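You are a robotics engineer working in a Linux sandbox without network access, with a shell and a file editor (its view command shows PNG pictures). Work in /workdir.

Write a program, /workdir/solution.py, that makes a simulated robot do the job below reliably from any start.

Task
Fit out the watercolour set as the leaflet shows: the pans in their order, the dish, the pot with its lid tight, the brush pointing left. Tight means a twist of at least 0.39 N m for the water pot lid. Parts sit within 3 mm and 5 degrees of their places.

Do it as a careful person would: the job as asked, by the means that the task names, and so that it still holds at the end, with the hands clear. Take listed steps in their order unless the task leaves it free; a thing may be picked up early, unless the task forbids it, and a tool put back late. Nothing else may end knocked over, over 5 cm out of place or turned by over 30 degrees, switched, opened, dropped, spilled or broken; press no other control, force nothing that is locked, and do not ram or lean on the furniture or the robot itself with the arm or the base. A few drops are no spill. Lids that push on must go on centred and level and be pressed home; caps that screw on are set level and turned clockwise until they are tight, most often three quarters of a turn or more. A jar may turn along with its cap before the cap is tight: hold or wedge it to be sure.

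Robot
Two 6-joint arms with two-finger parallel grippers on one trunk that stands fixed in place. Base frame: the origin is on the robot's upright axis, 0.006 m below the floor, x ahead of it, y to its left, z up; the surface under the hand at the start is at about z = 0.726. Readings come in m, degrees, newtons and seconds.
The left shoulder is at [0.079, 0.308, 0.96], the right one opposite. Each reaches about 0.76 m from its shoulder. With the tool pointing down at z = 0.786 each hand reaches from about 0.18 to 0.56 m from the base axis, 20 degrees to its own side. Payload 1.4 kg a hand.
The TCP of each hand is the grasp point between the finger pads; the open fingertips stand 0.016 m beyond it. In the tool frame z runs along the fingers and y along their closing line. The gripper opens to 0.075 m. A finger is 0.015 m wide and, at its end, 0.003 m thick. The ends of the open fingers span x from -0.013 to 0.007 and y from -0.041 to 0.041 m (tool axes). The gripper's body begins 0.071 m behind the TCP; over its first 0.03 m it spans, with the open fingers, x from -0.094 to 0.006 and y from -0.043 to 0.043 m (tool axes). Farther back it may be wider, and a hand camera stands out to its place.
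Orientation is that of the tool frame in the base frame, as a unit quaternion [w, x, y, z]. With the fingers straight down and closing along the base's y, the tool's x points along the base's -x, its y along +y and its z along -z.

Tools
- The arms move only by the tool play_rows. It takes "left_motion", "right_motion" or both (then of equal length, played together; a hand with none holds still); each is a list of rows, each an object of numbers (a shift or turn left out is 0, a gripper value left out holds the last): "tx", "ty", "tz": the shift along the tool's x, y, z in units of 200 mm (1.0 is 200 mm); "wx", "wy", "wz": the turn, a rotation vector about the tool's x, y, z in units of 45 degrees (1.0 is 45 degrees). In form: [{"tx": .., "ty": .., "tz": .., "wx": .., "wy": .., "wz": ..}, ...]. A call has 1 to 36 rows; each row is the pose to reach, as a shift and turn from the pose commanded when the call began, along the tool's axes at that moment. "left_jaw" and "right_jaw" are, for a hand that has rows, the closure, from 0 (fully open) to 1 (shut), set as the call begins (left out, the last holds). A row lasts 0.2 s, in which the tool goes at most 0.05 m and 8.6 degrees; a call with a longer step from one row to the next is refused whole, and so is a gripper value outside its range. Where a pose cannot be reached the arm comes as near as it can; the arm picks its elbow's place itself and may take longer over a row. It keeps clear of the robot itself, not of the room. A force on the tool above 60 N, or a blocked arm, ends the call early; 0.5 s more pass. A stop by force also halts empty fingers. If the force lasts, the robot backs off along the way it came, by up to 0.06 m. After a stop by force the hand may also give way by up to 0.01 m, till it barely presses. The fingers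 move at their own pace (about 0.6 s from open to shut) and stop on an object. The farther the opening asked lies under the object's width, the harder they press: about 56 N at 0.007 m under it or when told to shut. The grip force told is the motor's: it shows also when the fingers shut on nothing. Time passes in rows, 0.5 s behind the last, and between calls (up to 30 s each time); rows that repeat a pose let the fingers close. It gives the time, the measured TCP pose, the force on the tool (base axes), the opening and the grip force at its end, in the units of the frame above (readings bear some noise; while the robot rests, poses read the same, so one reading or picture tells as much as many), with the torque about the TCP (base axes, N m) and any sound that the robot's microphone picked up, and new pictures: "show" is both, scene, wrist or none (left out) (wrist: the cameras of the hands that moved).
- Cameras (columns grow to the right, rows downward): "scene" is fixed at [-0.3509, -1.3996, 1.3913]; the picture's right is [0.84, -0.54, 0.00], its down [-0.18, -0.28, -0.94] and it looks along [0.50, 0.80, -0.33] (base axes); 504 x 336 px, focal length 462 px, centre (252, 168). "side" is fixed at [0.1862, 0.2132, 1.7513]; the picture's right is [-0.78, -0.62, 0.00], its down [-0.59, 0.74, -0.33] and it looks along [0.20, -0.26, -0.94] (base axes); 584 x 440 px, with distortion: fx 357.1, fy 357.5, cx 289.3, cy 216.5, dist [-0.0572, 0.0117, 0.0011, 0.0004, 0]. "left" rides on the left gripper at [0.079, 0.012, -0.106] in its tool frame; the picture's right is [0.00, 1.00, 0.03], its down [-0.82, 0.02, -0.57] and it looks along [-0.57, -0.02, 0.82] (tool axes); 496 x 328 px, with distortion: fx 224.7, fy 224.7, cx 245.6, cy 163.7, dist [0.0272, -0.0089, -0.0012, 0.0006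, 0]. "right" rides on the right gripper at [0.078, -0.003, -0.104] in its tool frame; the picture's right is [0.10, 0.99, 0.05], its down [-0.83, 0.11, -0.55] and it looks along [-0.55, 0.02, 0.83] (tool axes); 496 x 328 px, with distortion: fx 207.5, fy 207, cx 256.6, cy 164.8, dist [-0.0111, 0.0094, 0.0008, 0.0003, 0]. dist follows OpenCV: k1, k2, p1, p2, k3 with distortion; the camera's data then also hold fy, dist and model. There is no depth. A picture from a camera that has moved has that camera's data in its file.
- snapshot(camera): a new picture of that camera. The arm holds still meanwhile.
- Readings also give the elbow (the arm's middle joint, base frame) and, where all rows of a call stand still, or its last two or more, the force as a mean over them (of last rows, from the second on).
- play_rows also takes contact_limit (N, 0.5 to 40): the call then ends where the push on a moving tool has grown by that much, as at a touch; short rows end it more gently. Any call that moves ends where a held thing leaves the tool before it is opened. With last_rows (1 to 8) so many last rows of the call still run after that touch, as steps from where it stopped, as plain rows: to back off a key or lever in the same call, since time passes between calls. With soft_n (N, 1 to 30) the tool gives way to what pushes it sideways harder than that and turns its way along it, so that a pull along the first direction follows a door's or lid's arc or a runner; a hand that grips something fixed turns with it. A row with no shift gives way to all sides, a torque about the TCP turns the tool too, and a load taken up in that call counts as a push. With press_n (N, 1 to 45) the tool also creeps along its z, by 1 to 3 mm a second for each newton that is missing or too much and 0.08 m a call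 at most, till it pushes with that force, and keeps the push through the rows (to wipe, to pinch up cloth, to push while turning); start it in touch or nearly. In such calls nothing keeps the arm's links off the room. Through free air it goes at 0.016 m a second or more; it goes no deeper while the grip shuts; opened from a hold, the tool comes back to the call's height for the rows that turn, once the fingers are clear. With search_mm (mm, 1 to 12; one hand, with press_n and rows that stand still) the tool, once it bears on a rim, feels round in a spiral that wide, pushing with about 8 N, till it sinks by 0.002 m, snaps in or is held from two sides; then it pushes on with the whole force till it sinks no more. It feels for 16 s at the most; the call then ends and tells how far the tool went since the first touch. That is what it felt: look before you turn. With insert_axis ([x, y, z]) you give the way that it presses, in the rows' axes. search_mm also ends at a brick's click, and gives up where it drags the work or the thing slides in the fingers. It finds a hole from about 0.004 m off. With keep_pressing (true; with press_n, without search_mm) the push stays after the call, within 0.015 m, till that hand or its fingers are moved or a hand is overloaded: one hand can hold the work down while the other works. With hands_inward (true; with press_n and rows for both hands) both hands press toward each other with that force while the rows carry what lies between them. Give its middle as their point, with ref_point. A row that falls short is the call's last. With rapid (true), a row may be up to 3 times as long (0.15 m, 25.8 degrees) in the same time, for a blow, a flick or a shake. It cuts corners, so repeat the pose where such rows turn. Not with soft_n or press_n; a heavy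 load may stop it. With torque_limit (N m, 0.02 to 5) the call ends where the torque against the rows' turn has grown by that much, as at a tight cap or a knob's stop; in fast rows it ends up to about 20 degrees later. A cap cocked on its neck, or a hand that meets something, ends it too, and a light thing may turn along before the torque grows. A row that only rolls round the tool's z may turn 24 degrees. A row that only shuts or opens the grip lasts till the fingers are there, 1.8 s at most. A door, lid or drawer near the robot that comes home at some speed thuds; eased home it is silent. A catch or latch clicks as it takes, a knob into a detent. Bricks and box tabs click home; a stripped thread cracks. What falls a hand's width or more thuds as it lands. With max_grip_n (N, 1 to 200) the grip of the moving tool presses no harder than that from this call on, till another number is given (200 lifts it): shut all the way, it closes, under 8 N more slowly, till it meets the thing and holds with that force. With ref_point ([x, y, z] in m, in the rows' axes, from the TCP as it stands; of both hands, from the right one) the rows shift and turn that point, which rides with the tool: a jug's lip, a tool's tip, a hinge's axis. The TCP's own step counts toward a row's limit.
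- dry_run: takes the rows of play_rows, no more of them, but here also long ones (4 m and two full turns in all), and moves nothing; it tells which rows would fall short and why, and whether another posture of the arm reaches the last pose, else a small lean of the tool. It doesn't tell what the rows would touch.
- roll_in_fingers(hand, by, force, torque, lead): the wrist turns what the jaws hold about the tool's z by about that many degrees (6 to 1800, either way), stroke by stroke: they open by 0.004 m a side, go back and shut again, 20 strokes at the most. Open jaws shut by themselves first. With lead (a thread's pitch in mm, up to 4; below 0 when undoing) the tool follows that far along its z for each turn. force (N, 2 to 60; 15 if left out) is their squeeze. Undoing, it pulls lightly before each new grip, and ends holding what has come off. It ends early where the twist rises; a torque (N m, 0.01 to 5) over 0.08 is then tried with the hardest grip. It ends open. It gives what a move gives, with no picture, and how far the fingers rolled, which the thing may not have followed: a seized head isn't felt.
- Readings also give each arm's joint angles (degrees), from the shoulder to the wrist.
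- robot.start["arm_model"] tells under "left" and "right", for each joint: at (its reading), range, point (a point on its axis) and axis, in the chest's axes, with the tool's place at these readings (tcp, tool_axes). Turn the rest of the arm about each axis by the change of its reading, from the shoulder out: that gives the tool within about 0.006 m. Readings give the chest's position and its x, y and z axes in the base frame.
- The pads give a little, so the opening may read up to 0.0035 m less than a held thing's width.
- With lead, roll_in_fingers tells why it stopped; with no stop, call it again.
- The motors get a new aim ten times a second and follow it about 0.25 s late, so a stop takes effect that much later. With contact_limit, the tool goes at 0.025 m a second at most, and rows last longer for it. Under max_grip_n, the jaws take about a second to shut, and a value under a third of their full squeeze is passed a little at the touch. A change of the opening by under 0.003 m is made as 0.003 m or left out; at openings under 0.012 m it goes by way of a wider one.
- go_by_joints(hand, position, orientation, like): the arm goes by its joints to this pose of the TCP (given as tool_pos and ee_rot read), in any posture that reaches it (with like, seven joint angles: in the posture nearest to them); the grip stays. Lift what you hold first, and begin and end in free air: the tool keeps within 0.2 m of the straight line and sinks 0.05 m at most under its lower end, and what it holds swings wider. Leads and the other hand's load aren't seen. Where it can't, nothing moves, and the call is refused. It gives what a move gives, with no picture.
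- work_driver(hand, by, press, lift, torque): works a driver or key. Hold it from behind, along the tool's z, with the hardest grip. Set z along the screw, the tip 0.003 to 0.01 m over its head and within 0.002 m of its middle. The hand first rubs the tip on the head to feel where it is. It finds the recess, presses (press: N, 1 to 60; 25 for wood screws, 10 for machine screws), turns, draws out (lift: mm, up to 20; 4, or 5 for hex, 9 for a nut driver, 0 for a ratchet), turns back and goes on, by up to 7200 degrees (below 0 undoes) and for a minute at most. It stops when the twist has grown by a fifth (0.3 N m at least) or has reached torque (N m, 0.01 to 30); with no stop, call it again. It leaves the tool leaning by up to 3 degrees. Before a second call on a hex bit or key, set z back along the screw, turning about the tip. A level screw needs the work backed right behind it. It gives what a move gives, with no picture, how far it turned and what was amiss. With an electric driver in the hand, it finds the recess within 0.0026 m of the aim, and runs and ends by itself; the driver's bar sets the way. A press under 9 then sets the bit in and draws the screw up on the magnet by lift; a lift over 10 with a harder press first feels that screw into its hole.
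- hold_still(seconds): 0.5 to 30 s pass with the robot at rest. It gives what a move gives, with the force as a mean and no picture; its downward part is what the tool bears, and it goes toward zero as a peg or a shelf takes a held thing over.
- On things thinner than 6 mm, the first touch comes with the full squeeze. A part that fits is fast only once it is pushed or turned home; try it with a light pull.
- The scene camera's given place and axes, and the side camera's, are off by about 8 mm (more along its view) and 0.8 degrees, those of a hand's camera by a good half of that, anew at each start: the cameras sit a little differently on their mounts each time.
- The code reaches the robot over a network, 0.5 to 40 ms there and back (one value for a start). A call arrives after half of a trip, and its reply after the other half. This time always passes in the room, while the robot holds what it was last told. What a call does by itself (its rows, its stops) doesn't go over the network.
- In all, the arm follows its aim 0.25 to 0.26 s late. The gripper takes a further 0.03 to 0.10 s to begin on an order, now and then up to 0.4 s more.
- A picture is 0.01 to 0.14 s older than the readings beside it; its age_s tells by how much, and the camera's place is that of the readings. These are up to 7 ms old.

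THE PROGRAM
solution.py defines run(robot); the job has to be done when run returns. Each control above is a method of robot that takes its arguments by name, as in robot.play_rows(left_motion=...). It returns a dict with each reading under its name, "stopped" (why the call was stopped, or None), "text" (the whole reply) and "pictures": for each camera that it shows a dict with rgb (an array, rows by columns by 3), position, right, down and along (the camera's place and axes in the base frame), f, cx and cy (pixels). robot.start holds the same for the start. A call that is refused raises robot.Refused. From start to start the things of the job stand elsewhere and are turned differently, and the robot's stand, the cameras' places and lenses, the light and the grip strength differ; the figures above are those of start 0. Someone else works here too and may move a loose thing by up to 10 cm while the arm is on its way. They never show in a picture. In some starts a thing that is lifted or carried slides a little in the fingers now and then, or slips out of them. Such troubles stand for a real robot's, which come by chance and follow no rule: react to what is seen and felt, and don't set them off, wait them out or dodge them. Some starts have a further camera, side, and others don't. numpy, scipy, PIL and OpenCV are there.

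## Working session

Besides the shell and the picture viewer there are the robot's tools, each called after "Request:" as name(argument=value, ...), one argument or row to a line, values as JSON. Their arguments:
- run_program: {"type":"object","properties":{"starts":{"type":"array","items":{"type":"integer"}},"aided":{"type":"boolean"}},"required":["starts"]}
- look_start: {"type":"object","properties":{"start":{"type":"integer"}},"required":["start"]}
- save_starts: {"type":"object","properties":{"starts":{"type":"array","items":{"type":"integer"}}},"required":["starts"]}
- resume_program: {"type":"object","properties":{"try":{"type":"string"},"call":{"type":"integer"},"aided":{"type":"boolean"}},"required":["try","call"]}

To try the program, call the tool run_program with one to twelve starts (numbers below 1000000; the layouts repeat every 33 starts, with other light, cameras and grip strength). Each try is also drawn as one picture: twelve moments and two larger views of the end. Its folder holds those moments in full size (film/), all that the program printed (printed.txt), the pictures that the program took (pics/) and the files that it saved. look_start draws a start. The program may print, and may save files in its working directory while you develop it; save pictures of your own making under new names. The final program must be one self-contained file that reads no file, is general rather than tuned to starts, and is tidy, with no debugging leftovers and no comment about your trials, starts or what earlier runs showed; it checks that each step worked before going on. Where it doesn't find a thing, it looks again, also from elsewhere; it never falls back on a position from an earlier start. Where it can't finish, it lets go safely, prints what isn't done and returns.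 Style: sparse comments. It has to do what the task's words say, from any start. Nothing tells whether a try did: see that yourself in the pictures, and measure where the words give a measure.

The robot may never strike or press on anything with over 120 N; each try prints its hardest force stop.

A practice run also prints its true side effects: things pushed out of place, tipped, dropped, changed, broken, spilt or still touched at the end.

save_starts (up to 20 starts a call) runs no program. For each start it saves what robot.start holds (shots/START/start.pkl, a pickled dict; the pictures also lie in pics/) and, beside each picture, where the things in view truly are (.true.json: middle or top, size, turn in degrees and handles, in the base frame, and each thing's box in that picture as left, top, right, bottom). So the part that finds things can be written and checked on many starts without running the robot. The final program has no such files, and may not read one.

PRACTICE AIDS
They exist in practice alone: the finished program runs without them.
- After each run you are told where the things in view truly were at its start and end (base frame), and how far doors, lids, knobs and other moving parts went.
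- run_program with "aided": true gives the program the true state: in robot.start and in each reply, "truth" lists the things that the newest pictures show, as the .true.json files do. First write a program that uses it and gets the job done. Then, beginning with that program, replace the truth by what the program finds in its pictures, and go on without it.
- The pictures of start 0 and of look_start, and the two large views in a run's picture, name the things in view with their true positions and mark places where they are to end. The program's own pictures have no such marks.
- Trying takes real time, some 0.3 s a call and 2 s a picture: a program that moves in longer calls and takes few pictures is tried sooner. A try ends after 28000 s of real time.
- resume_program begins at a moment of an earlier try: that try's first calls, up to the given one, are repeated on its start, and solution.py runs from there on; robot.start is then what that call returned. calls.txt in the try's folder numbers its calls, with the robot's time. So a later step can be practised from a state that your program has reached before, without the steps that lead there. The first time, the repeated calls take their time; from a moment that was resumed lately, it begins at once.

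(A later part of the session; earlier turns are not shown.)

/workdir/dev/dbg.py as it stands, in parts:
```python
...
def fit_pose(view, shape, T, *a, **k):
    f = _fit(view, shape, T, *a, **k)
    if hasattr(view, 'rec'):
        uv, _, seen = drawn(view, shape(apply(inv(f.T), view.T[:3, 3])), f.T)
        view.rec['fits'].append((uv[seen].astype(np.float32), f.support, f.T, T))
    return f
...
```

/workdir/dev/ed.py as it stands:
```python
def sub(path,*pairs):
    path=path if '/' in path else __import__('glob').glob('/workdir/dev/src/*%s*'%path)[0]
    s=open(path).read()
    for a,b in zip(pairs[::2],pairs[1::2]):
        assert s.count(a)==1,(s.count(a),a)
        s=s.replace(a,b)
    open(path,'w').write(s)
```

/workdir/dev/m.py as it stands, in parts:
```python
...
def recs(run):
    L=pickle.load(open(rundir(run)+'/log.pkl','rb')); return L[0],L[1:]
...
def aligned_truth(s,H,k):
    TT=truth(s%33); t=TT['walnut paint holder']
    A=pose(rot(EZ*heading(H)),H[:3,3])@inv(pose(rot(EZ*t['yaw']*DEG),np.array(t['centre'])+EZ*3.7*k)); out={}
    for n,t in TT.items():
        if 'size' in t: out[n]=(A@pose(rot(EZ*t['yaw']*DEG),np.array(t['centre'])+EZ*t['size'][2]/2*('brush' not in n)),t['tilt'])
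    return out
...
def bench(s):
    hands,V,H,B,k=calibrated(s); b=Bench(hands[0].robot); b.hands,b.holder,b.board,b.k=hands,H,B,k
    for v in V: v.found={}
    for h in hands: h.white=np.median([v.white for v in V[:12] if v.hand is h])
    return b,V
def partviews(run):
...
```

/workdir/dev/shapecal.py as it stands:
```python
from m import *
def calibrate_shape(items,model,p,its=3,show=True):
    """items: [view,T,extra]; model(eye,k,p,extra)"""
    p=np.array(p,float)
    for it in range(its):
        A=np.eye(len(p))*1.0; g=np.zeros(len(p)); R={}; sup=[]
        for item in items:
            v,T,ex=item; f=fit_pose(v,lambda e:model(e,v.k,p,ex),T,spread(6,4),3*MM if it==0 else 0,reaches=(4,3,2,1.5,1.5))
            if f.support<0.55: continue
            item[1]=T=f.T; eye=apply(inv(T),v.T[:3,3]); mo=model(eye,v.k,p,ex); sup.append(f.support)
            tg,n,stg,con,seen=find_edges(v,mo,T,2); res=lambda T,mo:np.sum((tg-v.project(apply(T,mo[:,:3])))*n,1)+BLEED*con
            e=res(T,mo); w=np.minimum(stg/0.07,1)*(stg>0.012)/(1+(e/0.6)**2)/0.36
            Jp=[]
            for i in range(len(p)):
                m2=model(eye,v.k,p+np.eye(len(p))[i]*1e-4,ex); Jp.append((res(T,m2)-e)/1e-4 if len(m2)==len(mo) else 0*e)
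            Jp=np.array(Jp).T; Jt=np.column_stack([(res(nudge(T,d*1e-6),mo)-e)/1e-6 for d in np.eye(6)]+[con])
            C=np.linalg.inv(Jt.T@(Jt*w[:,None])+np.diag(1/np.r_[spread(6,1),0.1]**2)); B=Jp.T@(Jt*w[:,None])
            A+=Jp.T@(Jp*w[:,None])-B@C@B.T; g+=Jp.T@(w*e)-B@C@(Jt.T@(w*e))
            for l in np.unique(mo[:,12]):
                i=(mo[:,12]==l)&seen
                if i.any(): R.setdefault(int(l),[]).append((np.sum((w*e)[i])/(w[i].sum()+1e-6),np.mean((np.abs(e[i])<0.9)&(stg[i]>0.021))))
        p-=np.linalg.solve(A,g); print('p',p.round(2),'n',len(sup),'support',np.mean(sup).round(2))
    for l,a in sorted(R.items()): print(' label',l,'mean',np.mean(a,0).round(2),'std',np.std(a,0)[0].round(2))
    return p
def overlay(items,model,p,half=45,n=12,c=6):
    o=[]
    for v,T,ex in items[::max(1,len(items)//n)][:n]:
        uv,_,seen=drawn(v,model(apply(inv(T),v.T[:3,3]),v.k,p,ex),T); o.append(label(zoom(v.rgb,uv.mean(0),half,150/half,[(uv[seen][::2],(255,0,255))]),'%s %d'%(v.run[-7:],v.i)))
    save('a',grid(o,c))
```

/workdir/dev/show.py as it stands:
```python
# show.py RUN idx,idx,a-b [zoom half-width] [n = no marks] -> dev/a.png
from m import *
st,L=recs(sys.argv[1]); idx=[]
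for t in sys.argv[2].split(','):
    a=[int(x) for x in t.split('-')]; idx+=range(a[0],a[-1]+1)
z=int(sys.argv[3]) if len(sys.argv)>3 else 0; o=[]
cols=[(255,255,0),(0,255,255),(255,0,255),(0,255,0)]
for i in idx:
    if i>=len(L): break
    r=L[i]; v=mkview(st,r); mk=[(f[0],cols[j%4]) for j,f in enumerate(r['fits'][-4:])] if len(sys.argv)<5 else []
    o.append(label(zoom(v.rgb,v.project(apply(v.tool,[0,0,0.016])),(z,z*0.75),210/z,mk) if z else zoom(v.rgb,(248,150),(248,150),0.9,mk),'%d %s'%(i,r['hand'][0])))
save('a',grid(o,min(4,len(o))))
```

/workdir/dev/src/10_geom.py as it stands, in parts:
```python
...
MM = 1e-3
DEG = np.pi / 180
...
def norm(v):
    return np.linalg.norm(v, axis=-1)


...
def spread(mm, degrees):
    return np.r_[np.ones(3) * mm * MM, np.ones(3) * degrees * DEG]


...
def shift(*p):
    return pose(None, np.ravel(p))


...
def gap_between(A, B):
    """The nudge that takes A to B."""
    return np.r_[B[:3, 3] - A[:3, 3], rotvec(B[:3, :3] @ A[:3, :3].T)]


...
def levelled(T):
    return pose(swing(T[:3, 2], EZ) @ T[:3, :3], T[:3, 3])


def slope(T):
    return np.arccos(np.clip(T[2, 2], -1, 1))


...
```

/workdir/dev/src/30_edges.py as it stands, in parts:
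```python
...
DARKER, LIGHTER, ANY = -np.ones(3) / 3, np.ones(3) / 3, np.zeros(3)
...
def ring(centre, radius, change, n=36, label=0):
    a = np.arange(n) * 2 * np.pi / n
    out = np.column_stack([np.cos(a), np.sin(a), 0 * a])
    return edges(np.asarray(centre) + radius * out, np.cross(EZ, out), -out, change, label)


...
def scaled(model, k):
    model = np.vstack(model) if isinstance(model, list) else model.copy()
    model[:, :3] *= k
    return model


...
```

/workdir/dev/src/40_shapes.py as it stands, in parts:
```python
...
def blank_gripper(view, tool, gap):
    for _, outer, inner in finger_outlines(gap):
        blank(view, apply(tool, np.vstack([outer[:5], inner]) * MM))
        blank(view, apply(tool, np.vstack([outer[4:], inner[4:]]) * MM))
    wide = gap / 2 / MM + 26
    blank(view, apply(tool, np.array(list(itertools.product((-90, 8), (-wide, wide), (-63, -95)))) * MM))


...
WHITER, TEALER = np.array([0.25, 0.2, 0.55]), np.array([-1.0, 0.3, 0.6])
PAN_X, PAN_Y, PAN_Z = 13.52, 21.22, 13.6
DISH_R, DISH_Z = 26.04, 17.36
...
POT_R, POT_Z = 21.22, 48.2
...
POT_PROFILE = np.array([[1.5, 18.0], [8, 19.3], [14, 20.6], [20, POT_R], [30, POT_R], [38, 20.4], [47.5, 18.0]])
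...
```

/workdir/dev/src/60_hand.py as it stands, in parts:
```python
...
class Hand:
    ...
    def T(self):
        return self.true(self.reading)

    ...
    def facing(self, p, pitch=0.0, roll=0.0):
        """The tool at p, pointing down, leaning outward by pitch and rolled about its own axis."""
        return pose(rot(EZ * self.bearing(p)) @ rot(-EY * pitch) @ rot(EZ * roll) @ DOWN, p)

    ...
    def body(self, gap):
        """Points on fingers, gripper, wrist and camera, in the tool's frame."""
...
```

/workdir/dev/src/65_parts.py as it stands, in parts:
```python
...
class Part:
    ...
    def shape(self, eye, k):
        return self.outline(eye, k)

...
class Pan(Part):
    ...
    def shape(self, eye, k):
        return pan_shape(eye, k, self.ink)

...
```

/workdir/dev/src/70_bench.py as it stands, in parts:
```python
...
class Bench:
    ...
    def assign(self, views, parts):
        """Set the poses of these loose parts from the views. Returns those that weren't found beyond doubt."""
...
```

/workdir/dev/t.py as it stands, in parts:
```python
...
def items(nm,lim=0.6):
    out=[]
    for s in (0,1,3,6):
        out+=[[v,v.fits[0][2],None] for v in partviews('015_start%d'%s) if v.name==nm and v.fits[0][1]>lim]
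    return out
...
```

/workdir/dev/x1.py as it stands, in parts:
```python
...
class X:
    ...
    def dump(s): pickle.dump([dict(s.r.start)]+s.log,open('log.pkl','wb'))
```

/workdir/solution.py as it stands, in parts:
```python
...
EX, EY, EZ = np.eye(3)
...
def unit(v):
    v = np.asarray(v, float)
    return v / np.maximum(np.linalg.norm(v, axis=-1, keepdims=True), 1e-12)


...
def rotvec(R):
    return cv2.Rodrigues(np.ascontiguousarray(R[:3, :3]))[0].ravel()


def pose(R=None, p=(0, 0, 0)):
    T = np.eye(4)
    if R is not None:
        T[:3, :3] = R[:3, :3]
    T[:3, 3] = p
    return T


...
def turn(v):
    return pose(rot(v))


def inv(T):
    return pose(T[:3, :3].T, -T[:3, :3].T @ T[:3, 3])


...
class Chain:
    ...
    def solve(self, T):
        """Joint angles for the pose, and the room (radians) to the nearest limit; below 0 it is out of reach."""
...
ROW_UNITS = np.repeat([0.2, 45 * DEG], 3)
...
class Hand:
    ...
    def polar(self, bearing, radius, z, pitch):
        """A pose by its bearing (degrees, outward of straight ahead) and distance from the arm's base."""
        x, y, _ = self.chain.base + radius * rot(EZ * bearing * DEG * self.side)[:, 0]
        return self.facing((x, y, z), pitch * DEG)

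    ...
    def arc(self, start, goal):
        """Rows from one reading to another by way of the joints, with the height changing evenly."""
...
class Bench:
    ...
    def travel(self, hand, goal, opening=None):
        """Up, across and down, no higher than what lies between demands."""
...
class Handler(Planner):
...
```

View /workdir/dev/a.png

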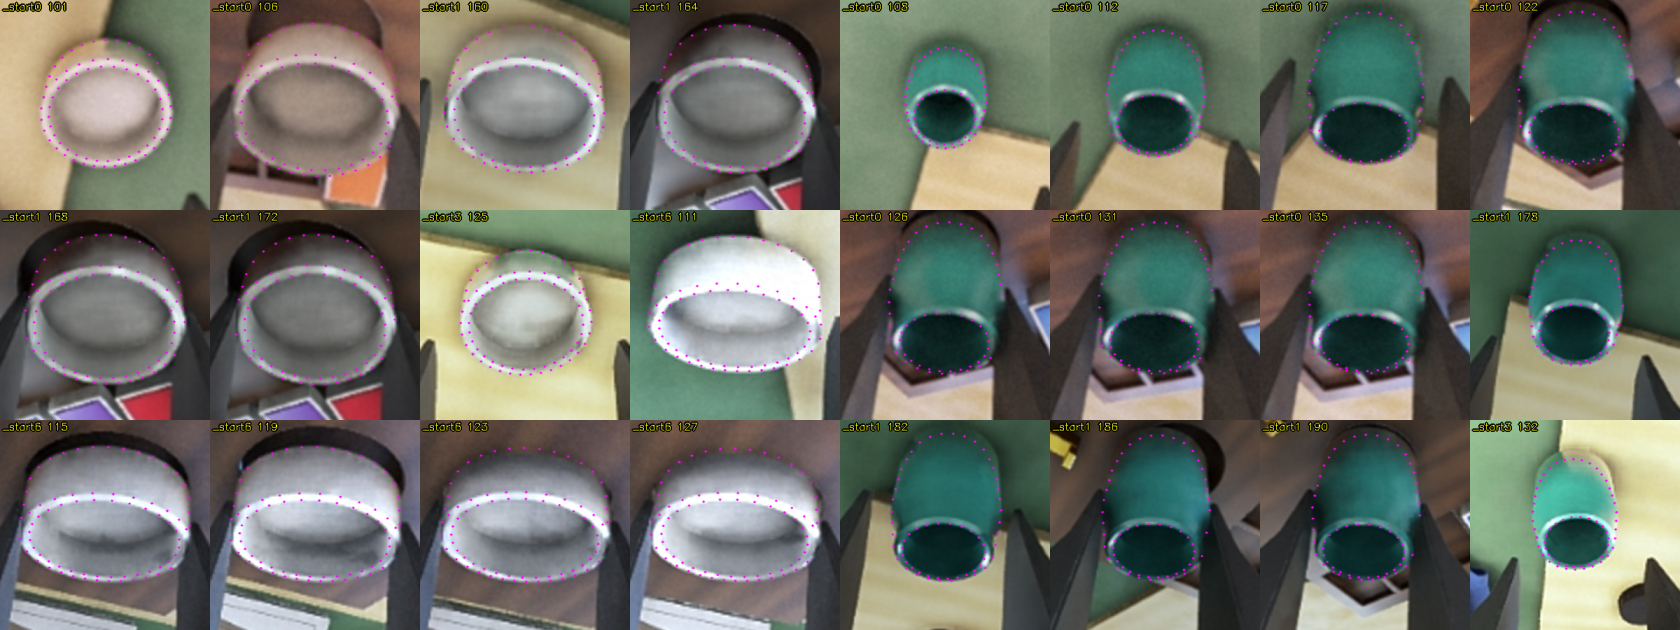

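```bash
cd /workdir/dev && python - <<'E'
from ed import sub
sub('shapes','''DISH_PROFILE = np.array([[0.5, 25.8], [2, DISH_R], [16.8, DISH_R]])''','''DISH_PROFILE = np.array([[0.5, DISH_R], [16.5, 25.8]])''',
'''[[1.5, 18.0], [8, 19.3], [14, 20.6], [20, POT_R], [30, POT_R], [38, 20.4], [47.5, 18.0]]''','''[[1.5, 17.8], [8, 17], [14, 19.3], [20, 21.1], [30, 20.9], [38, 20.45], [47.5, 18.4]]''',
'''def silhouette(profile, eye, change, n=72):''','''def silhouette(profile, eye, change, label=0, n=72):''',
'''[1, 1, 0]), change, 1)''','''[1, 1, 0]), change, label)''',
'''def dish_shape(eye, k):
    lip = ring((0, 0, -0.5), 25.6, WHITER, 60)
    return scaled([ring((0, 0, -0.5), 22.2, -WHITER, 60), lip[facing(lip, eye / k) > 0.2],''','''def dish_shape(eye, k):
    lip = ring((0, 0, -0.5), 25.86, WHITER, 60)
    return scaled([ring((0, 0, -0.5), 22.9, -WHITER, 60), lip[facing(lip, eye / k) > 0.2],''',
'''    return scaled([ring((0, 0, -1), 14.3, DARKER, 48), silhouette(POT_PROFILE, eye / k, TEALER)], k)''',
'''    body = silhouette(POT_PROFILE, eye / k, TEALER, 1, 84)
    return scaled([ring((0, 0, -0.5), 14.68, DARKER, 48), body[np.abs(body[:, 2] + 9) > 6.5]], k)''')
sub('hand','''blank_gripper(view, view.tool, view.gap)''','''blank_gripper(view, view.tool, view.gap + 6 * MM * bool(self.carried))''')
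sub('parts','(PAN_X, PAN_Y), PAN_Z, 8.0, 7.0','(PAN_X, PAN_Y), PAN_Z, 6.0, 7.0','DISH_Z, 8.0, 9.0','DISH_Z, 5.5, 9.0')
E
cat > tdet.py <<'E'
from m import *
import m
from multiprocessing import Pool
def one(s):
    b,V=bench(s); out=[]; W={}
    def nt(*a):
        if a[0]=='assign': W[a[1]]=a[3] and a[3][0]
    m.note=nt
    miss=b.assign(V,b.parts); TT=aligned_truth(s,b.holder,b.k)
    for p in b.parts:
        t=TT[{'dish':'mixing dish','pot':'water pot','lid':'water pot lid','brush':'red paint brush'}.get(p.name) or p.paint+' paint pan'][0]
        out.append('%s%.0f/%.0f'%(p.name[:3],norm(p.T[:2,3]-t[:2,3])*1000,W[p.name]) if p.T is not None else p.name.upper())
    return '%d '%s+' '.join(out)
with Pool(2) as P:
    for l in P.imap(one,[0,1,2,3,4,5,6,7,9,10]): print(l)
E
time python tdet.py
cat > t2.py <<'E'
from m import *
R={}
for s in (0,1,3,6):
    for v in partviews('015_start%d'%s):
        if v.fits[0][1]<0.5 or v.name=='brush' or v.held or len(v.fits)>2: continue
        p=Pan(v.name.split()[0]) if 'pan' in v.name else dict(dish=Dish,pot=Pot)[v.name](v.name)
        sh=lambda e:p.shape(e,v.k); T0=levelled(v.fits[0][2])
        f=fit_pose(v,sh,T0,spread([8,8,5],[.03,.03,8]),4*MM); g=fit_pose(v,sh,f.T,spread(6,12),reaches=(5,4,3,2,1.5))
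        R.setdefault((s,v.name),[]).append('%d:%.2f/%.2f/%.0f z%.1f'%(v.i,f.support,g.support,slope(g.T)/DEG,f.T[2,3]*1000-700))
for k,a in R.items(): print(k,' | '.join(a[:7]).replace('0.','.'))
E
python t2.py
```

```text
0 yel1/11 ora3/14 red5/9 pur4/10 blu3/11 gre2/19 bro2/23 bla4/12 dis1/6 pot4/5 lid4/6 bru4/6
1 yel3/6 ora2/6 red3/22 pur1/15 blu4/11 gre2/24 bro1/19 bla2/23 dis2/5 pot1/3 lid2/6 bru4/6
2 yel6/3 ora1/7 red1/11 pur2/6 blu1/5 gre0/13 bro2/9 bla2/12 dis4/7 pot3/6 lid5/7 bru7/9
3 yel9/3 ora5/10 red12/3 pur4/9 blu7/12 gre4/21 bro6/22 bla5/12 dis1/9 pot3/8 lid3/10 bru4/10
4 yel8/5 ora4/7 red5/18 pur11/9 blu3/14 gre7/15 bro1/31 bla7/17 dis0/5 pot0/5 lid1/5 bru2/13
5 yel4/2 ora3/3 red2/17 pur3/8 blu2/16 gre1/17 bro3/13 bla4/12 dis2/9 pot2/7 lid2/7 bru3/9
6 yel1/10 ora2/12 red2/29 pur1/24 blu1/13 gre2/13 bro2/22 bla1/30 dis0/4 pot2/2 lid2/3 bru4/5
7 yel7/7 ora2/27 red5/19 pur3/22 blu1/26 gre7/12 bro6/16 bla4/15 dis3/4 pot3/4 lid2/5 bru4/5
9 yel3/3 ora2/3 red2/13 pur2/17 blu1/13 gre3/6 bro2/20 bla2/7 dis2/2 pot4/2 lid3/8 bru3/13
10 yel3/9 ora2/7 red6/16 pur2/17 blu1/16 gre1/20 bro6/11 bla1/26 dis5/4 pot4/5 lid4/4 BRUSH
(0, 'yellow pan') 40:.95/.98/3 z5.0 | 41:.99/.99/1 z5.1 | 42:.98/.98/1 z5.4 | 43:.97/.97/1 z5.9 | 44:.96/.96/1 z51.7 | 45:.99/.99/1 z52.6 | 46:.96/.96/2 z51.8
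(0, 'orange pan') 62:1.00/1.00/1 z41.8 | 63:1.00/1.00/1 z41.9 | 64:1.00/1.00/1 z42.1 | 65:1.00/1.00/1 z41.9
(0, 'red pan') 69:1.00/1.00/1 z49.6 | 70:.99/.99/1 z49.5 | 71:.91/.92/4 z49.1 | 72:.75/.82/3 z5.2 | 73:.79/.85/4 z49.4 | 74:.57/.74/4 z49.9 | 75:.63/.69/4 z5.7
(0, 'purple pan') 80:.96/.91/1 z5.1 | 81:.90/.85/1 z51.6 | 82:.90/.90/1 z52.5 | 83:.90/.90/1 z52.7 | 84:.94/.93/1 z5.2 | 85:.88/.88/1 z5.2 | 86:.87/.79/1 z5.7
(0, 'blue pan') 89:.98/.99/3 z52.1 | 90:.87/.92/1 z51.2 | 91:1.00/1.00/1 z5.6 | 92:.95/.94/2 z51.0 | 93:.79/.85/3 z51.3 | 94:.95/.96/1 z51.9 | 95:.84/.87/2 z52.8
(0, 'dish') 100:.52/.95/16 z51.1 | 101:.49/.97/15 z51.7 | 102:.51/.97/15 z52.0 | 103:.39/.95/15 z5.1 | 104:.26/.83/16 z53.2
(0, 'pot') 108:.42/.70/6 z7.3 | 109:.62/.86/5 z7.0 | 110:.35/.72/5 z69.5 | 111:.42/.54/6 z7.8 | 112:.64/.88/2 z7.5 | 113:.47/.67/6 z73.2 | 114:.39/.53/5 z72.0
(1, 'yellow pan') 40:.98/.98/2 z37.4 | 41:.95/.95/1 z38.0 | 42:.98/.97/1 z37.9 | 43:.94/.94/0 z37.9
(1, 'orange pan') 53:1.00/1.00/1 z31.4 | 54:1.00/1.00/1 z31.2 | 55:1.00/1.00/1 z31.2 | 56:1.00/1.00/1 z31.5 | 57:1.00/1.00/1 z31.4 | 58:1.00/1.00/1 z31.6 | 59:1.00/1.00/1 z31.7
(1, 'red pan') 82:1.00/1.00/1 z39.7 | 83:1.00/1.00/1 z39.1 | 84:1.00/1.00/1 z39.7 | 85:1.00/1.00/1 z39.7 | 86:1.00/1.00/1 z39.2 | 87:1.00/1.00/1 z39.0 | 88:1.00/1.00/1 z39.3
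(1, 'purple pan') 108:1.00/1.00/1 z31.9 | 109:.99/.99/1 z31.8 | 110:1.00/1.00/1 z32.3 | 111:1.00/1.00/1 z32.4 | 112:1.00/1.00/1 z32.5
(1, 'blue pan') 131:1.00/1.00/1 z38.4 | 132:1.00/1.00/1 z38.3 | 133:1.00/1.00/0 z38.4 | 134:1.00/1.00/0 z37.7 | 135:.92/.93/1 z38.8 | 136:.94/.93/1 z39.9 | 137:.98/.98/0 z39.9
(1, 'dish') 157:.99/.99/1 z42.8 | 158:1.00/1.00/1 z42.3 | 159:.82/.83/1 z42.5 | 160:.90/.90/1 z42.4
(1, 'pot') 176:.89/.83/2 z7.2 | 177:.65/.64/4 z59.9 | 178:.50/.68/5 z6.6 | 179:.76/.59/4 z65.8 | 180:.45/.61/4 z62.1 | 181:.73/.60/4 z66.2 | 182:.40/.47/5 z63.2
(3, 'yellow pan') 40:1.00/1.00/1 z46.6 | 41:1.00/.99/1 z44.2 | 42:1.00/.99/1 z43.4 | 43:.99/.99/1 z41.1 | 44:.93/.93/0 z41.2 | 45:.93/.92/0 z41.2 | 46:.90/.90/0 z41.3
(3, 'orange pan') 58:.98/.98/0 z32.3 | 59:.98/.98/2 z31.6 | 60:1.00/1.00/1 z31.6 | 61:.99/1.00/1 z32.2 | 64:1.00/1.00/1 z35.8 | 65:1.00/1.00/1 z34.0 | 66:1.00/1.00/1 z34.6
(3, 'red pan') 82:.88/.94/4 z44.8 | 83:.86/.87/1 z45.0 | 84:.87/.91/3 z46.0 | 85:.83/.83/1 z44.4 | 86:.81/.75/5 z42.8 | 87:.78/.76/3 z43.3 | 88:.79/.81/2 z43.8
(3, 'purple pan') 92:.91/.98/1 z43.5 | 93:.91/.90/0 z43.5 | 94:.94/.94/0 z44.6 | 95:.94/.94/1 z45.1 | 96:.83/.83/1 z43.8 | 97:.76/.78/1 z43.4 | 100:.34/.34/1 z31.5
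(3, 'blue pan') 114:.97/.97/1 z42.5 | 115:.93/.96/2 z42.2 | 116:.94/.93/2 z42.3 | 117:.92/.90/1 z42.2 | 118:.92/.92/1 z42.5 | 119:.91/.90/1 z43.4 | 120:.92/.91/1 z42.8
(3, 'dish') 124:.97/.98/1 z46.0 | 125:.88/.87/1 z46.0 | 126:.75/.75/2 z46.1
(3, 'pot') 129:.66/.84/6 z7.7 | 130:.73/.92/5 z72.2 | 131:.57/.72/6 z68.0 | 132:.52/.79/5 z7.4 | 133:.47/.66/6 z69.4 | 134:.44/.81/5 z71.4 | 135:.71/.86/3 z74.4
(6, 'yellow pan') 40:1.00/1.00/1 z51.4 | 41:1.00/1.00/1 z52.2 | 42:.99/.99/1 z52.3 | 43:.99/.99/1 z52.6 | 46:1.00/1.00/1 z44.3 | 47:1.00/1.00/1 z43.1 | 48:.99/1.00/1 z43.2
(6, 'orange pan') 55:1.00/1.00/1 z52.4 | 56:1.00/1.00/1 z53.1 | 57:.99/.99/0 z53.4 | 60:1.00/1.00/1 z44.1 | 61:.95/.95/1 z43.2 | 62:.95/.95/0 z43.5 | 63:.94/.94/0 z43.7
(6, 'red pan') 69:1.00/1.00/0 z5.3 | 70:1.00/1.00/1 z51.0 | 71:.99/1.00/1 z53.2 | 72:1.00/1.00/1 z53.2 | 73:1.00/1.00/1 z53.0 | 74:.99/.99/1 z51.4 | 75:.95/.95/1 z51.1
(6, 'purple pan') 85:1.00/1.00/0 z51.5 | 86:1.00/1.00/1 z52.9 | 87:1.00/1.00/1 z53.0 | 88:1.00/1.00/0 z52.1 | 89:.98/.99/1 z52.4 | 90:1.00/1.00/1 z52.5
(6, 'blue pan') 95:1.00/1.00/2 z51.2 | 96:.98/.97/0 z51.7 | 97:1.00/1.00/1 z53.7 | 98:.99/.99/0 z53.4 | 99:.98/.98/0 z53.2 | 100:1.00/1.00/1 z53.6 | 101:.99/.99/1 z52.1
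(6, 'dish') 107:.44/.58/12 z46.1 | 108:.32/.80/13 z47.3 | 109:.39/.93/14 z49.4 | 110:.23/.90/14 z54.5 | 111:.22/.80/14 z53.3 | 112:.20/.85/14 z54.9
(6, 'pot') 132:.60/.87/5 z83.6 | 133:.68/.95/4 z82.0 | 134:.67/.85/4 z79.5 | 135:.56/.95/3 z81.9 | 136:.56/.77/4 z82.2
real	3m57.413s
user	7m42.136s
sys	0m9.116s
```

```bash
cd /workdir/dev && python - <<'E'
from ed import sub
sub('./shapecal.py','its=3,show=True):','its=3,level=False):','T,spread(6,4),3*MM','levelled(T) if level else T,spread(6,0.4 if level else 4),3*MM','if f.support<0.55','if f.support<0.35','np.r_[spread(6,1),0.1]','np.r_[spread(6,0.4 if level else 1),0.1]')
E
cat > t.py <<'E'
from shapecal import *
def items(nm,lim=0.6):
    out=[]
    for s in (0,1,3,6):
        out+=[[v,v.fits[0][2],None] for v in partviews('015_start%d'%s) if v.name==nm and v.fits[0][1]>lim and not v.held and len(v.fits)<3]
    return out
def pot(eye,k,p,x):
    s=silhouette(np.array([[p[8],p[1]],[8,17],[14,19.3],[20,p[3]],[27,POT_R],[34,p[4]],[41,p[5]],[48,p[6]]]), eye / k, TEALER,1,84); s[:,12]=2+(-s[:,2]+4)//7
    i=ring((0, 0, p[7]), p[0], DARKER, 48); n=facing(ring((0,0,0),14,ANY,48),eye/k)>0; i[n,12]=1; i[~n,2]=p[2]
    return scaled([i,s[np.abs(s[:, 2] + 10) > 6.5]], k)
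I=items('pot'); p=calibrate_shape(I,pot,[14.68,17.8,-0.5,21,20.8,19.8,17.5,-0.5,1.5],10,True); overlay(I,pot,p,60,10,5)
E
python t.py
```

```text
p [14.88 18.06 -0.63 21.41 20.86 20.02 17.86 -1.14  1.44] n 32 support 0.81
p [14.98 18.17 -1.03 21.56 20.93 20.1  18.05 -1.73  1.73] n 32 support 0.84
p [15.04 18.23 -1.31 21.62 20.97 20.14 18.08 -2.11  1.95] n 32 support 0.85
p [15.09 18.28 -1.45 21.67 21.03 20.18 18.06 -2.32  2.07] n 32 support 0.85
p [15.12 18.31 -1.51 21.71 21.07 20.18 17.99 -2.43  2.11] n 32 support 0.86
p [15.2  18.39 -1.52 21.82 21.19 20.27 18.05 -2.46  2.11] n 32 support 0.86
p [15.28 18.48 -1.49 21.94 21.31 20.36 18.09 -2.44  2.06] n 32 support 0.86
p [15.35 18.57 -1.4  22.07 21.41 20.47 18.13 -2.38  1.98] n 32 support 0.87
p [15.42 18.65 -1.41 22.17 21.52 20.58 18.23 -2.4   1.98] n 32 support 0.86
p [15.51 18.75 -1.35 22.31 21.65 20.72 18.32 -2.34  1.9 ] n 32 support 0.87
 label 0 mean [-0.    0.77] std 0.1
 label 1 mean [-0.05  0.97] std 0.13
 label 2 mean [-0.02  0.99] std 0.08
 label 3 mean [-0.02  0.84] std 0.35
 label 4 mean [0.28 0.82] std 0.58
 label 5 mean [-0.02  0.95] std 0.1
 label 6 mean [-0.05  1.  ] std 0.13
 label 7 mean [-0.01  1.  ] std 0.15
 label 8 mean [-0.1   0.79] std 0.34
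 label 9 mean [0.1  0.56] std 0.26
```

View /workdir/dev/a.png

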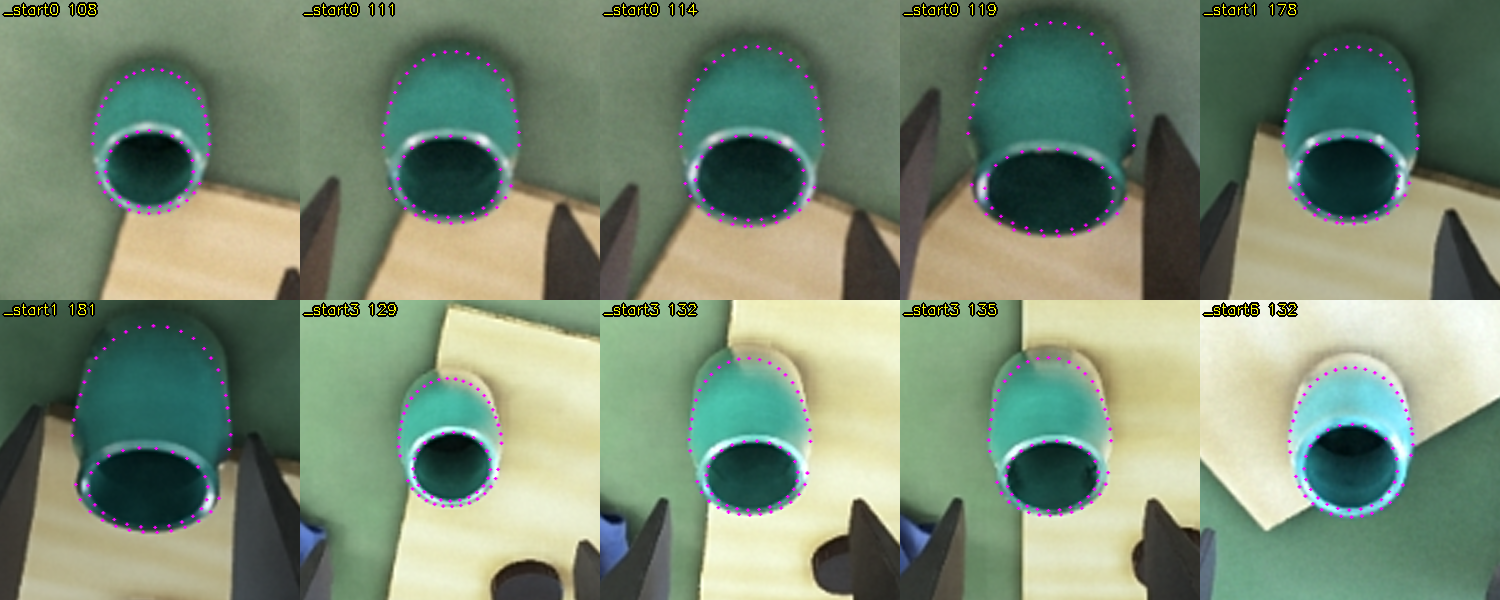

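```bash
cd /workdir/dev && python - <<'E'
from ed import sub
sub('./shapecal.py','levelled(T) if level else T,spread(6,0.4 if level else 4)','shift(0,0,ex-T[2,3])@levelled(T) if level else T,spread([6,6,.5],0.4) if level else spread(6,4)','spread(6,0.4 if level else 1)','spread([6,6,.5],0.4) if level else spread(6,1)','3*MM if it==0 else 0','6*MM if it==0 else 0')
E
cat > t.py <<'E'
from shapecal import *
def items(nm,lim=0.6):
    out=[]
    for s in (0,1,3,6):
        P=partviews('015_start%d'%s); H=np.median([v.fits[2][2][2,3] for v in P if len(v.fits)==3 and v.fits[2][1]>0.7 and v.r['hand']=='right'])
        out+=[[v,v.fits[0][2],H+v.k*(48.2-21-8.8*(s<2))] for v in P if v.name==nm and v.fits[0][1]>lim and not v.held and len(v.fits)<3]
    return out
def pot(eye,k,p,x):
    s=silhouette(np.array([[1,17],[8,17],[13,20],[17,p[5]],[30,p[6]],[43,p[7]],[48,p[8]]]), eye / k, ANY,1,84); s[:,12]=3+(-s[:,2]+4)//7
    n=facing(ring((0,0,0),14,ANY,48),eye/k)
    i=ring((0, 0, p[1]), p[0], DARKER, 48);  i[n>0,12]=1
    o=ring((0, 0, p[3]), p[2], TEALER, 48,2); l=ring((0,0,p[1]),p[4],LIGHTER,48,3)
    return scaled([i,o[n<-0.1],l[n>0.3],s[s[:, 2] <-16]], k)
I=items('pot'); p=calibrate_shape(I,pot,[14.68,-1,17.8,-1.5,17.5,21.2,21.2,21.2,19],6,True); overlay(I,pot,p,60,10,5)
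E
python t.py
```

```text
p [14.92 -0.5  17.92 -0.86 17.59 21.32 20.08 21.35 18.61] n 32 support 0.79
p [14.98 -0.01 17.97 -0.3  17.62 21.39 19.43 21.38 18.04] n 32 support 0.83
p [14.99  0.45 17.98  0.18 17.63 21.42 19.43 21.38 17.57] n 32 support 0.84
p [14.94  1.19 17.89  0.98 17.57 21.38 19.43 21.23 17.61] n 32 support 0.84
p [14.86  1.92 17.77  1.8  17.49 21.29 19.43 21.05 17.76] n 32 support 0.85
p [14.82  2.38 17.68  2.33 17.44 21.22 19.43 20.97 18.02] n 32 support 0.87
 label 0 mean [-0.05  0.77] std 0.1
 label 1 mean [-0.04  0.97] std 0.1
 label 2 mean [-0.09  0.98] std 0.13
 label 3 mean [-0.05  0.89] std 0.21
 label 5 mean [-0.07  0.96] std 0.15
 label 6 mean [0.16 0.91] std 0.19
 label 7 mean [0.01 0.97] std 0.14
 label 8 mean [0.01 0.99] std 0.13
 label 9 mean [-0.12  0.7 ] std 0.16
 label 10 mean [-0.62  0.67] std 0.44
```

View /workdir/dev/a.png

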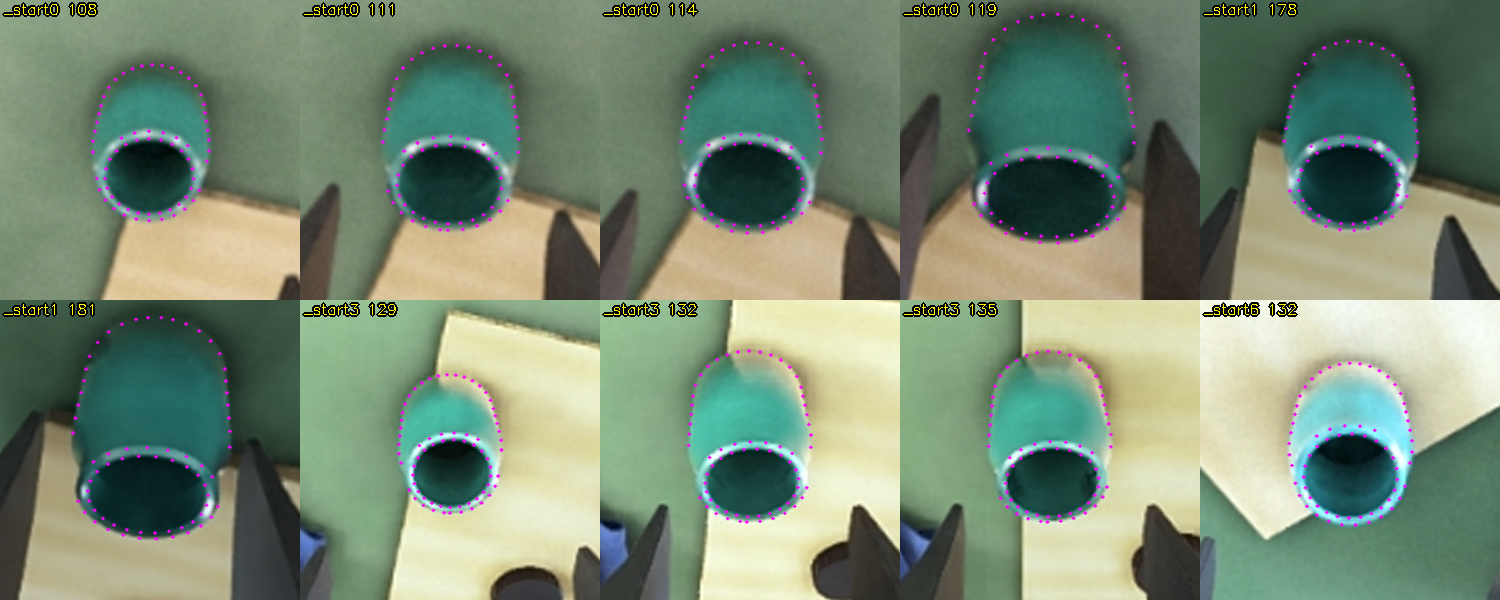

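```bash
cd /workdir/dev && python - <<'E'
from ed import sub
sub('shapes','''[[1.5, 17.8], [8, 17], [14, 19.3], [20, 21.1], [30, 20.9], [38, 20.45], [47.5, 18.4]]''','''[[1, 17.8], [9, 17], [18, POT_R], [46, 21]]''',
'''    body = silhouette(POT_PROFILE, eye / k, TEALER, 1, 84)
    return scaled([ring((0, 0, -0.5), 14.68, DARKER, 48), body[np.abs(body[:, 2] + 9) > 6.5]], k)''',
'''    """The glaze mirrors the ground near the foot, so only the lip and the sides are of use."""
    body, mouth = silhouette(POT_PROFILE, eye / k, TEALER, 1, 84), ring((0, 0, -0.8), 14.88, DARKER, 48)
    wall = facing(mouth, eye / k)
    return scaled([mouth, ring((0, 0, -1), 17.87, TEALER, 48, 1)[wall < -0.25],
                   ring((0, 0, -0.8), 17.55, LIGHTER, 48, 1)[wall > 0.3], body[np.abs(body[:, 2] + 28) < 11]], k)''')
E
grep -A14 "PART brush" ../runs/015_start1/notes.txt | cut -c1-150; grep -A10 "PART brush" ../runs/015_start0/notes.txt | cut -c1-150;  python show.py 015_start1 192-195; cp a.png b.png; python show.py 015_start0 138-141;  python -c "
import cv2,numpy as np
a=cv2.imread('a.png');b=cv2.imread('b.png');cv2.imwrite('a.png',np.vstack([b,a]))"
```

```text
#191 PART brush call 744
#191 plan brush 0.00444 0.00222 0.00222 0.00222 right pitch 10 width 10.9 False
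#192 brush 0.825 94 [-0.12 -0.5 0.06 0. -0. 0.87] loose 0.851 [-0. 0.07 -0.05 -0.67 -4.61 0.05]
#192 reach 17 [ 58.16 40.65 -20.98 -4.04 0.89 12.73]
#193 brush 0.974 75 [ 0.46 0.38 -0.59 0. -0. 0.15] loose 0.932 [-0.06 1.67 0.58 3.81 2.07 1.38]
#193 reach 17 [ 40.68 29.23 -15.59 -3.69 0.07 8.78]
#194 brush 0.974 75 [-0.02 -0.01 0.03 0. -0. -0. ] loose 0.856 [ 2.13 -3.09 -8.28 -8.58 -2.8 -2.16]
#194 reach 17 [ 40.65 29.22 -15.56 -3.69 0.06 8.78]
#195 brush 0.974 76 [ 0.07 0.04 -0.14 0. -0. -0.01] loose 0.811 [ 2.22 -3.34 -8.87 -8.85 -1.25 -2.37]
#195 reach 17 [ 40.72 29.27 -15.7 -3.69 0.07 8.77]
#196 brush 0.974 75 [-0.06 -0.04 0.17 0. -0. -0. ] loose 0.91 [ 1.12 0.27 -3.8 -2.09 -0.24 -0.5 ]
#196 reach 17 [ 40.66 29.22 -15.53 -3.69 0.07 8.77]
#197 brush 0.974 76 [ 0.05 0.03 -0.18 0. -0. 0.01] loose 0.822 [ 2.12 -3.43 -8.56 -8.78 -0.96 -2.42]
#197 reach 0 [ 40.71 29.25 -32.7 -3.69 0.06 8.78]
#198 brush 0.974 76 [-0.02 -0.01 0.06 0. -0. -0.01] loose 0.933 [ 1.12 0.58 -3.66 -1.57 -0.39 -0.31]
#137 PART brush call 590
#137 plan brush 0.00444 0.00222 0.00222 0.00222 right pitch 10 width 10.7 False
#138 brush 0.782 93 [-0.89 1.98 -2.73 0. -0. -1.08] loose 0.765 [ -0.2 -0.15 0.49 -1.27 -15.75 -0.04]
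#138 reach 17 [ 1.7 2.74 -43.89 0.17 -0.49 -0.61]
#139 brush 0.613 73 [ 0.92 0.31 -0.1 -0. 0. 0.07] loose 0.644 [ -0.65 -0.91 1.57 -2.43 -19.32 -0.16]
#139 reach 17 [ -2.49 -0.25 0.39 -2.26 -19.13 -0.84]
#140 brush 0.602 71 [ 2.93 0.75 1.9 -0. 0. -0.45] loose 0.661 [ -0.48 -0.2 0.57 -1.65 -18.88 0.36]
#140 reach 17 [ 2.04 -0.74 6.06 -1.79 -20. -0.49]
#141 brush 0.148 8 [-2.4 0.12 -0.28 0. 0. 0.5 ] loose 0.148 [-0.07 0. -0. -0.45 0.24 -0.39]
#141 TROUBLE the brush isn't where it was
#143 holder 0.862 163 [ 1.37 2.73 -0.53 -0.82 0.25 0.34]
```

View /workdir/dev/a.png

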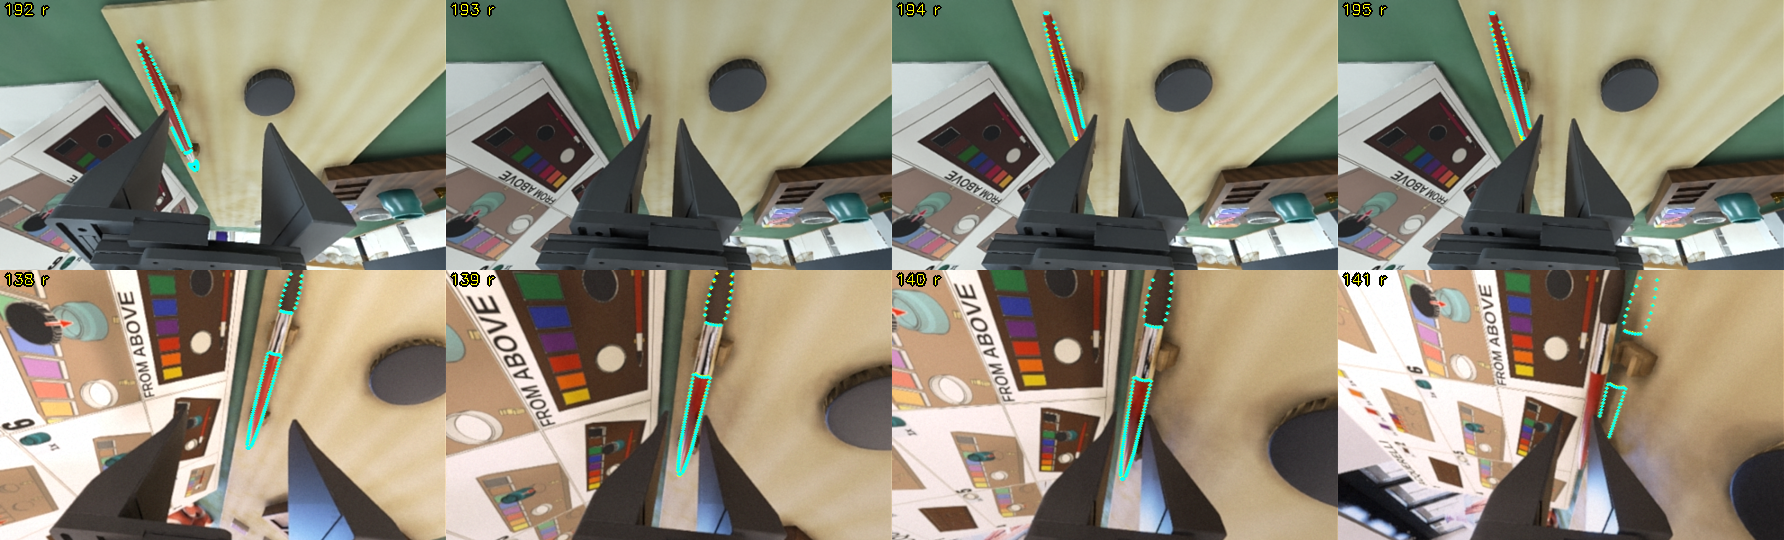

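```bash
cd /workdir/dev && grep -h CALL ../runs/015_start*/notes.txt | cut -c1-330 | head -12; python - <<'E'
from m import *
for s in (0,1,3,6):
    st,L=recs('015_start%d'%s)
    print(s,[(i,r['hand'][0],int(norm(gap_between(r['cmd'],r['reading'])[:3])*1000)) for i,r in enumerate(L) if norm(gap_between(r['cmd'],r['reading'])[:3])>0.012][:14])
E
```

```text
#169 CALL 676 play_rows None right hand out of reach, approached as far as the arm can: row 4 (row 4: the arm would meet the robot's body; short by 0.003 m and 2.0 degrees)
#170 CALL 678 play_rows None right hand out of reach, approached as far as the arm can: row 4 (row 4: the arm would meet the robot's body; short by 0.003 m and 1.0 degrees)
#171 CALL 680 play_rows None right hand out of reach, approached as far as the arm can: row 4 (row 4: the arm would meet the robot's body; short by 0.003 m and 2.0 degrees)
#172 CALL 682 play_rows None right hand out of reach, approached as far as the arm can: row 3 (row 3: the arm would meet the robot's body; short by 0.003 m and 3.0 degrees)
#173 CALL 684 play_rows None right hand out of reach, approached as far as the arm can: row 3 (row 3: the arm would meet the robot's body; short by 0.003 m and 3.0 degrees)
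#91 CALL 352 play_rows None left hand out of reach, approached as far as the arm can: row 15 (row 15: the arm would meet the robot's body; short by 0.004 m and 0.0 degrees)
#92 CALL 354 play_rows None left hand out of reach, approached as far as the arm can: row 4 (row 4: the arm would meet the robot's body; short by 0.004 m and 0.0 degrees)
#92 CALL 355 play_rows None left hand out of reach, approached as far as the arm can: row 3 (row 3: the arm would meet the robot's body; short by 0.003 m and 0.0 degrees)
#94 CALL 368 play_rows None left hand out of reach, approached as far as the arm can: row 20 (row 20: the arm can't take that pose from this posture; short by 0.007 m and 2.0 degrees)
#104 CALL 417 play_rows None left hand out of reach, approached as far as the arm can: row 11 (row 11: the arm can't take that pose from this posture; short by 0.008 m and 0.0 degrees)
#105 CALL 423 play_rows None heard: thud
#106 CALL 427 play_rows None left hand out of reach, approached as far as the arm can: row 13 (row 13: joint 4 at its end (1 is at the shoulder); short by 0.023 m and 1.0 degrees)
0 []
1 [(77, 'l', 18), (101, 'l', 14), (169, 'r', 12), (170, 'r', 15), (171, 'r', 19), (172, 'r', 22), (173, 'r', 26), (174, 'r', 29), (175, 'r', 15), (176, 'r', 64), (177, 'r', 69), (178, 'r', 68), (179, 'r', 66), (180, 'r', 69)]
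3 []
6 [(92, 'l', 40), (93, 'l', 87), (94, 'l', 88), (95, 'l', 134), (96, 'l', 135), (97, 'l', 129), (98, 'l', 129), (99, 'l', 130), (100, 'l', 129), (101, 'l', 135), (102, 'l', 134), (103, 'l', 134), (104, 'l', 127), (105, 'l', 424)]
```

```bash
cd /workdir/dev && cat > exp5.py <<'E'
def run(robot):
    import pickle
    b = Handler(robot); out = []; rng = np.random.default_rng(0)
    for h in b.hands:
        n = 0
        while n < 150:
            y, z = rng.uniform(-0.2, 0.45) * h.side, rng.uniform(0.74, 0.86)
            R = h.facing((0.25, y, z), rng.uniform(-20, 50) * DEG, rng.uniform(-100, 100) * DEG) @ turn(EX * rng.uniform(-25, 25) * DEG)
            P = [pose(R, (x, y, z)) for x in np.arange(0.33, 0.15, -0.006)][:30]
            if min(h.chain.solve(T)[1] for T in P[:18]) < 2 * DEG: continue
            n += 1; arc = h.arc(h.command, shift(0.04,0,0.02) @ P[0]); pre = [arc[int(i)] for i in np.linspace(0, len(arc) - 1, 6)]
            rows = [dict(zip(("tx", "ty", "tz", "wx", "wy", "wz"), (gap_between(np.eye(4), inv(h.command) @ T) / ROW_UNITS).tolist())) for T in pre + P]
            try: t = robot._r.dry_run(**{h.name + '_motion': rows})['text']
            except robot.Refused as e: t = 'REFUSED %s' % e
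            out.append((h.name, pre + P, t))
    pickle.dump(out, open('dry.pkl', 'wb'))
    h = b.hands[1]
    def q(T):
        v = rotvec(T); return np.r_[np.cos(norm(v) / 2), unit(v) * np.sin(norm(v) / 2)].tolist()
    for T in (h.polar(0, 0.4, 0.9, 10), h.polar(-20, 0.3, 0.85, 0)):
        b.travel(h, T); print('lag', gap_between(h.command, h.reading) / U)
        for G in (h.reading, shift(0, 0, 0.02) @ h.reading, h.reading):
            t0 = h.reply['time']
            h.reply = robot.go_by_joints(hand=h.name, position=G[:3, 3].tolist(), orientation=q(G), like=list(h.reply[h.name + '_joint angles']))
            print('gbj', gap_between(G, h.reading) / U, round(h.reply['time'] - t0, 1)); h.command = G
E
cat src/*.py exp5.py dbg.py > ../solution.py
```

```text
(no output)
```

Request:
run_program(
  starts=[34],
  aided=true,
)

```text
start 34: the program ran to its end; ended at 19 s after 308 calls; force stops 0; side effects: none; picture: runs/016_start34/film.png
truly, at the start (base frame, m): walnut paint holder middle [0.335, -0.125, 0.745], turned -88.0 degrees; yellow paint pan middle [0.56, 0.079, 0.737], turned -107.0 degrees; orange paint pan middle [0.41, 0.249, 0.729], turned -175.0 degrees; red paint pan middle [0.494, 0.005, 0.737], turned 90.0 degrees; purple paint pan middle [0.307, 0.07, 0.729], turned 17.0 degrees; blue paint pan middle [0.57, 0.009, 0.737], turned -125.0 degrees; green paint pan middle [0.478, 0.18, 0.737], turned -145.0 degrees; brown paint pan middle [0.398, 0.148, 0.734], turned -59.0 degrees; black paint pan middle [0.497, 0.086, 0.737], turned -50.0 degrees; mixing dish middle [0.362, -0.333, 0.739], turned -116.0 degrees; water pot middle [0.295, -0.422, 0.745], turned 32.0 degrees; red paint brush middle [0.547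, -0.384, 0.745], turned -100.0 degrees; water pot lid middle [0.45, -0.408, 0.736], turned 64.0 degrees; watercolour work board middle [0.487, -0.149, 0.733], turned -100.0 degrees; watercolour leaflet middle [0.716, -0.267, 0.844], turned -97.0 degrees
truly, at the end (base frame, m): walnut paint holder middle [0.335, -0.125, 0.745], turned -88.0 degrees; yellow paint pan middle [0.56, 0.079, 0.737], turned -107.0 degrees; orange paint pan middle [0.41, 0.249, 0.729], turned -175.0 degrees; red paint pan middle [0.494, 0.005, 0.737], turned 90.0 degrees; purple paint pan middle [0.307, 0.07, 0.729], turned 17.0 degrees; blue paint pan middle [0.57, 0.009, 0.737], turned -125.0 degrees; green paint pan middle [0.478, 0.18, 0.737], turned -145.0 degrees; brown paint pan middle [0.398, 0.148, 0.734], turned -59.0 degrees; black paint pan middle [0.497, 0.086, 0.737], turned -50.0 degrees; mixing dish middle [0.362, -0.333, 0.739], turned -116.0 degrees; water pot middle [0.295, -0.422, 0.745], turned 32.0 degrees; red paint brush middle [0.547, -0.384, 0.745], turned -100.0 degrees; water pot lid middle [0.45, -0.408, 0.736], turned 64.0 degrees; watercolour work board middle [0.487, -0.149, 0.733], turned -100.0 degrees; watercolour leaflet middle [0.716, -0.267, 0.844], turned -97.0 degrees
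lag [-2.06  0.88  3.3   0.13  0.15 -0.23]
gbj [ 0.1   0.4  -0.1  -0.01 -0.    0.11] 0.7
gbj [ 4.    0.5  -2.8  -0.01 -0.68  0.11] 0.8
gbj [-3.8   0.6   2.4  -0.01  0.81  0.12] 0.7
lag [-0.94  1.23  1.2   0.42  0.17  0.19]
gbj [ 0.1   0.2   0.2   0.02 -0.11  0.11] 0.7
gbj [ 3.1   1.3  -2.9   0.37 -0.75  0.11] 0.8
gbj [-2.6  -1.2   2.8  -0.21  0.54  0.12] 0.7
```

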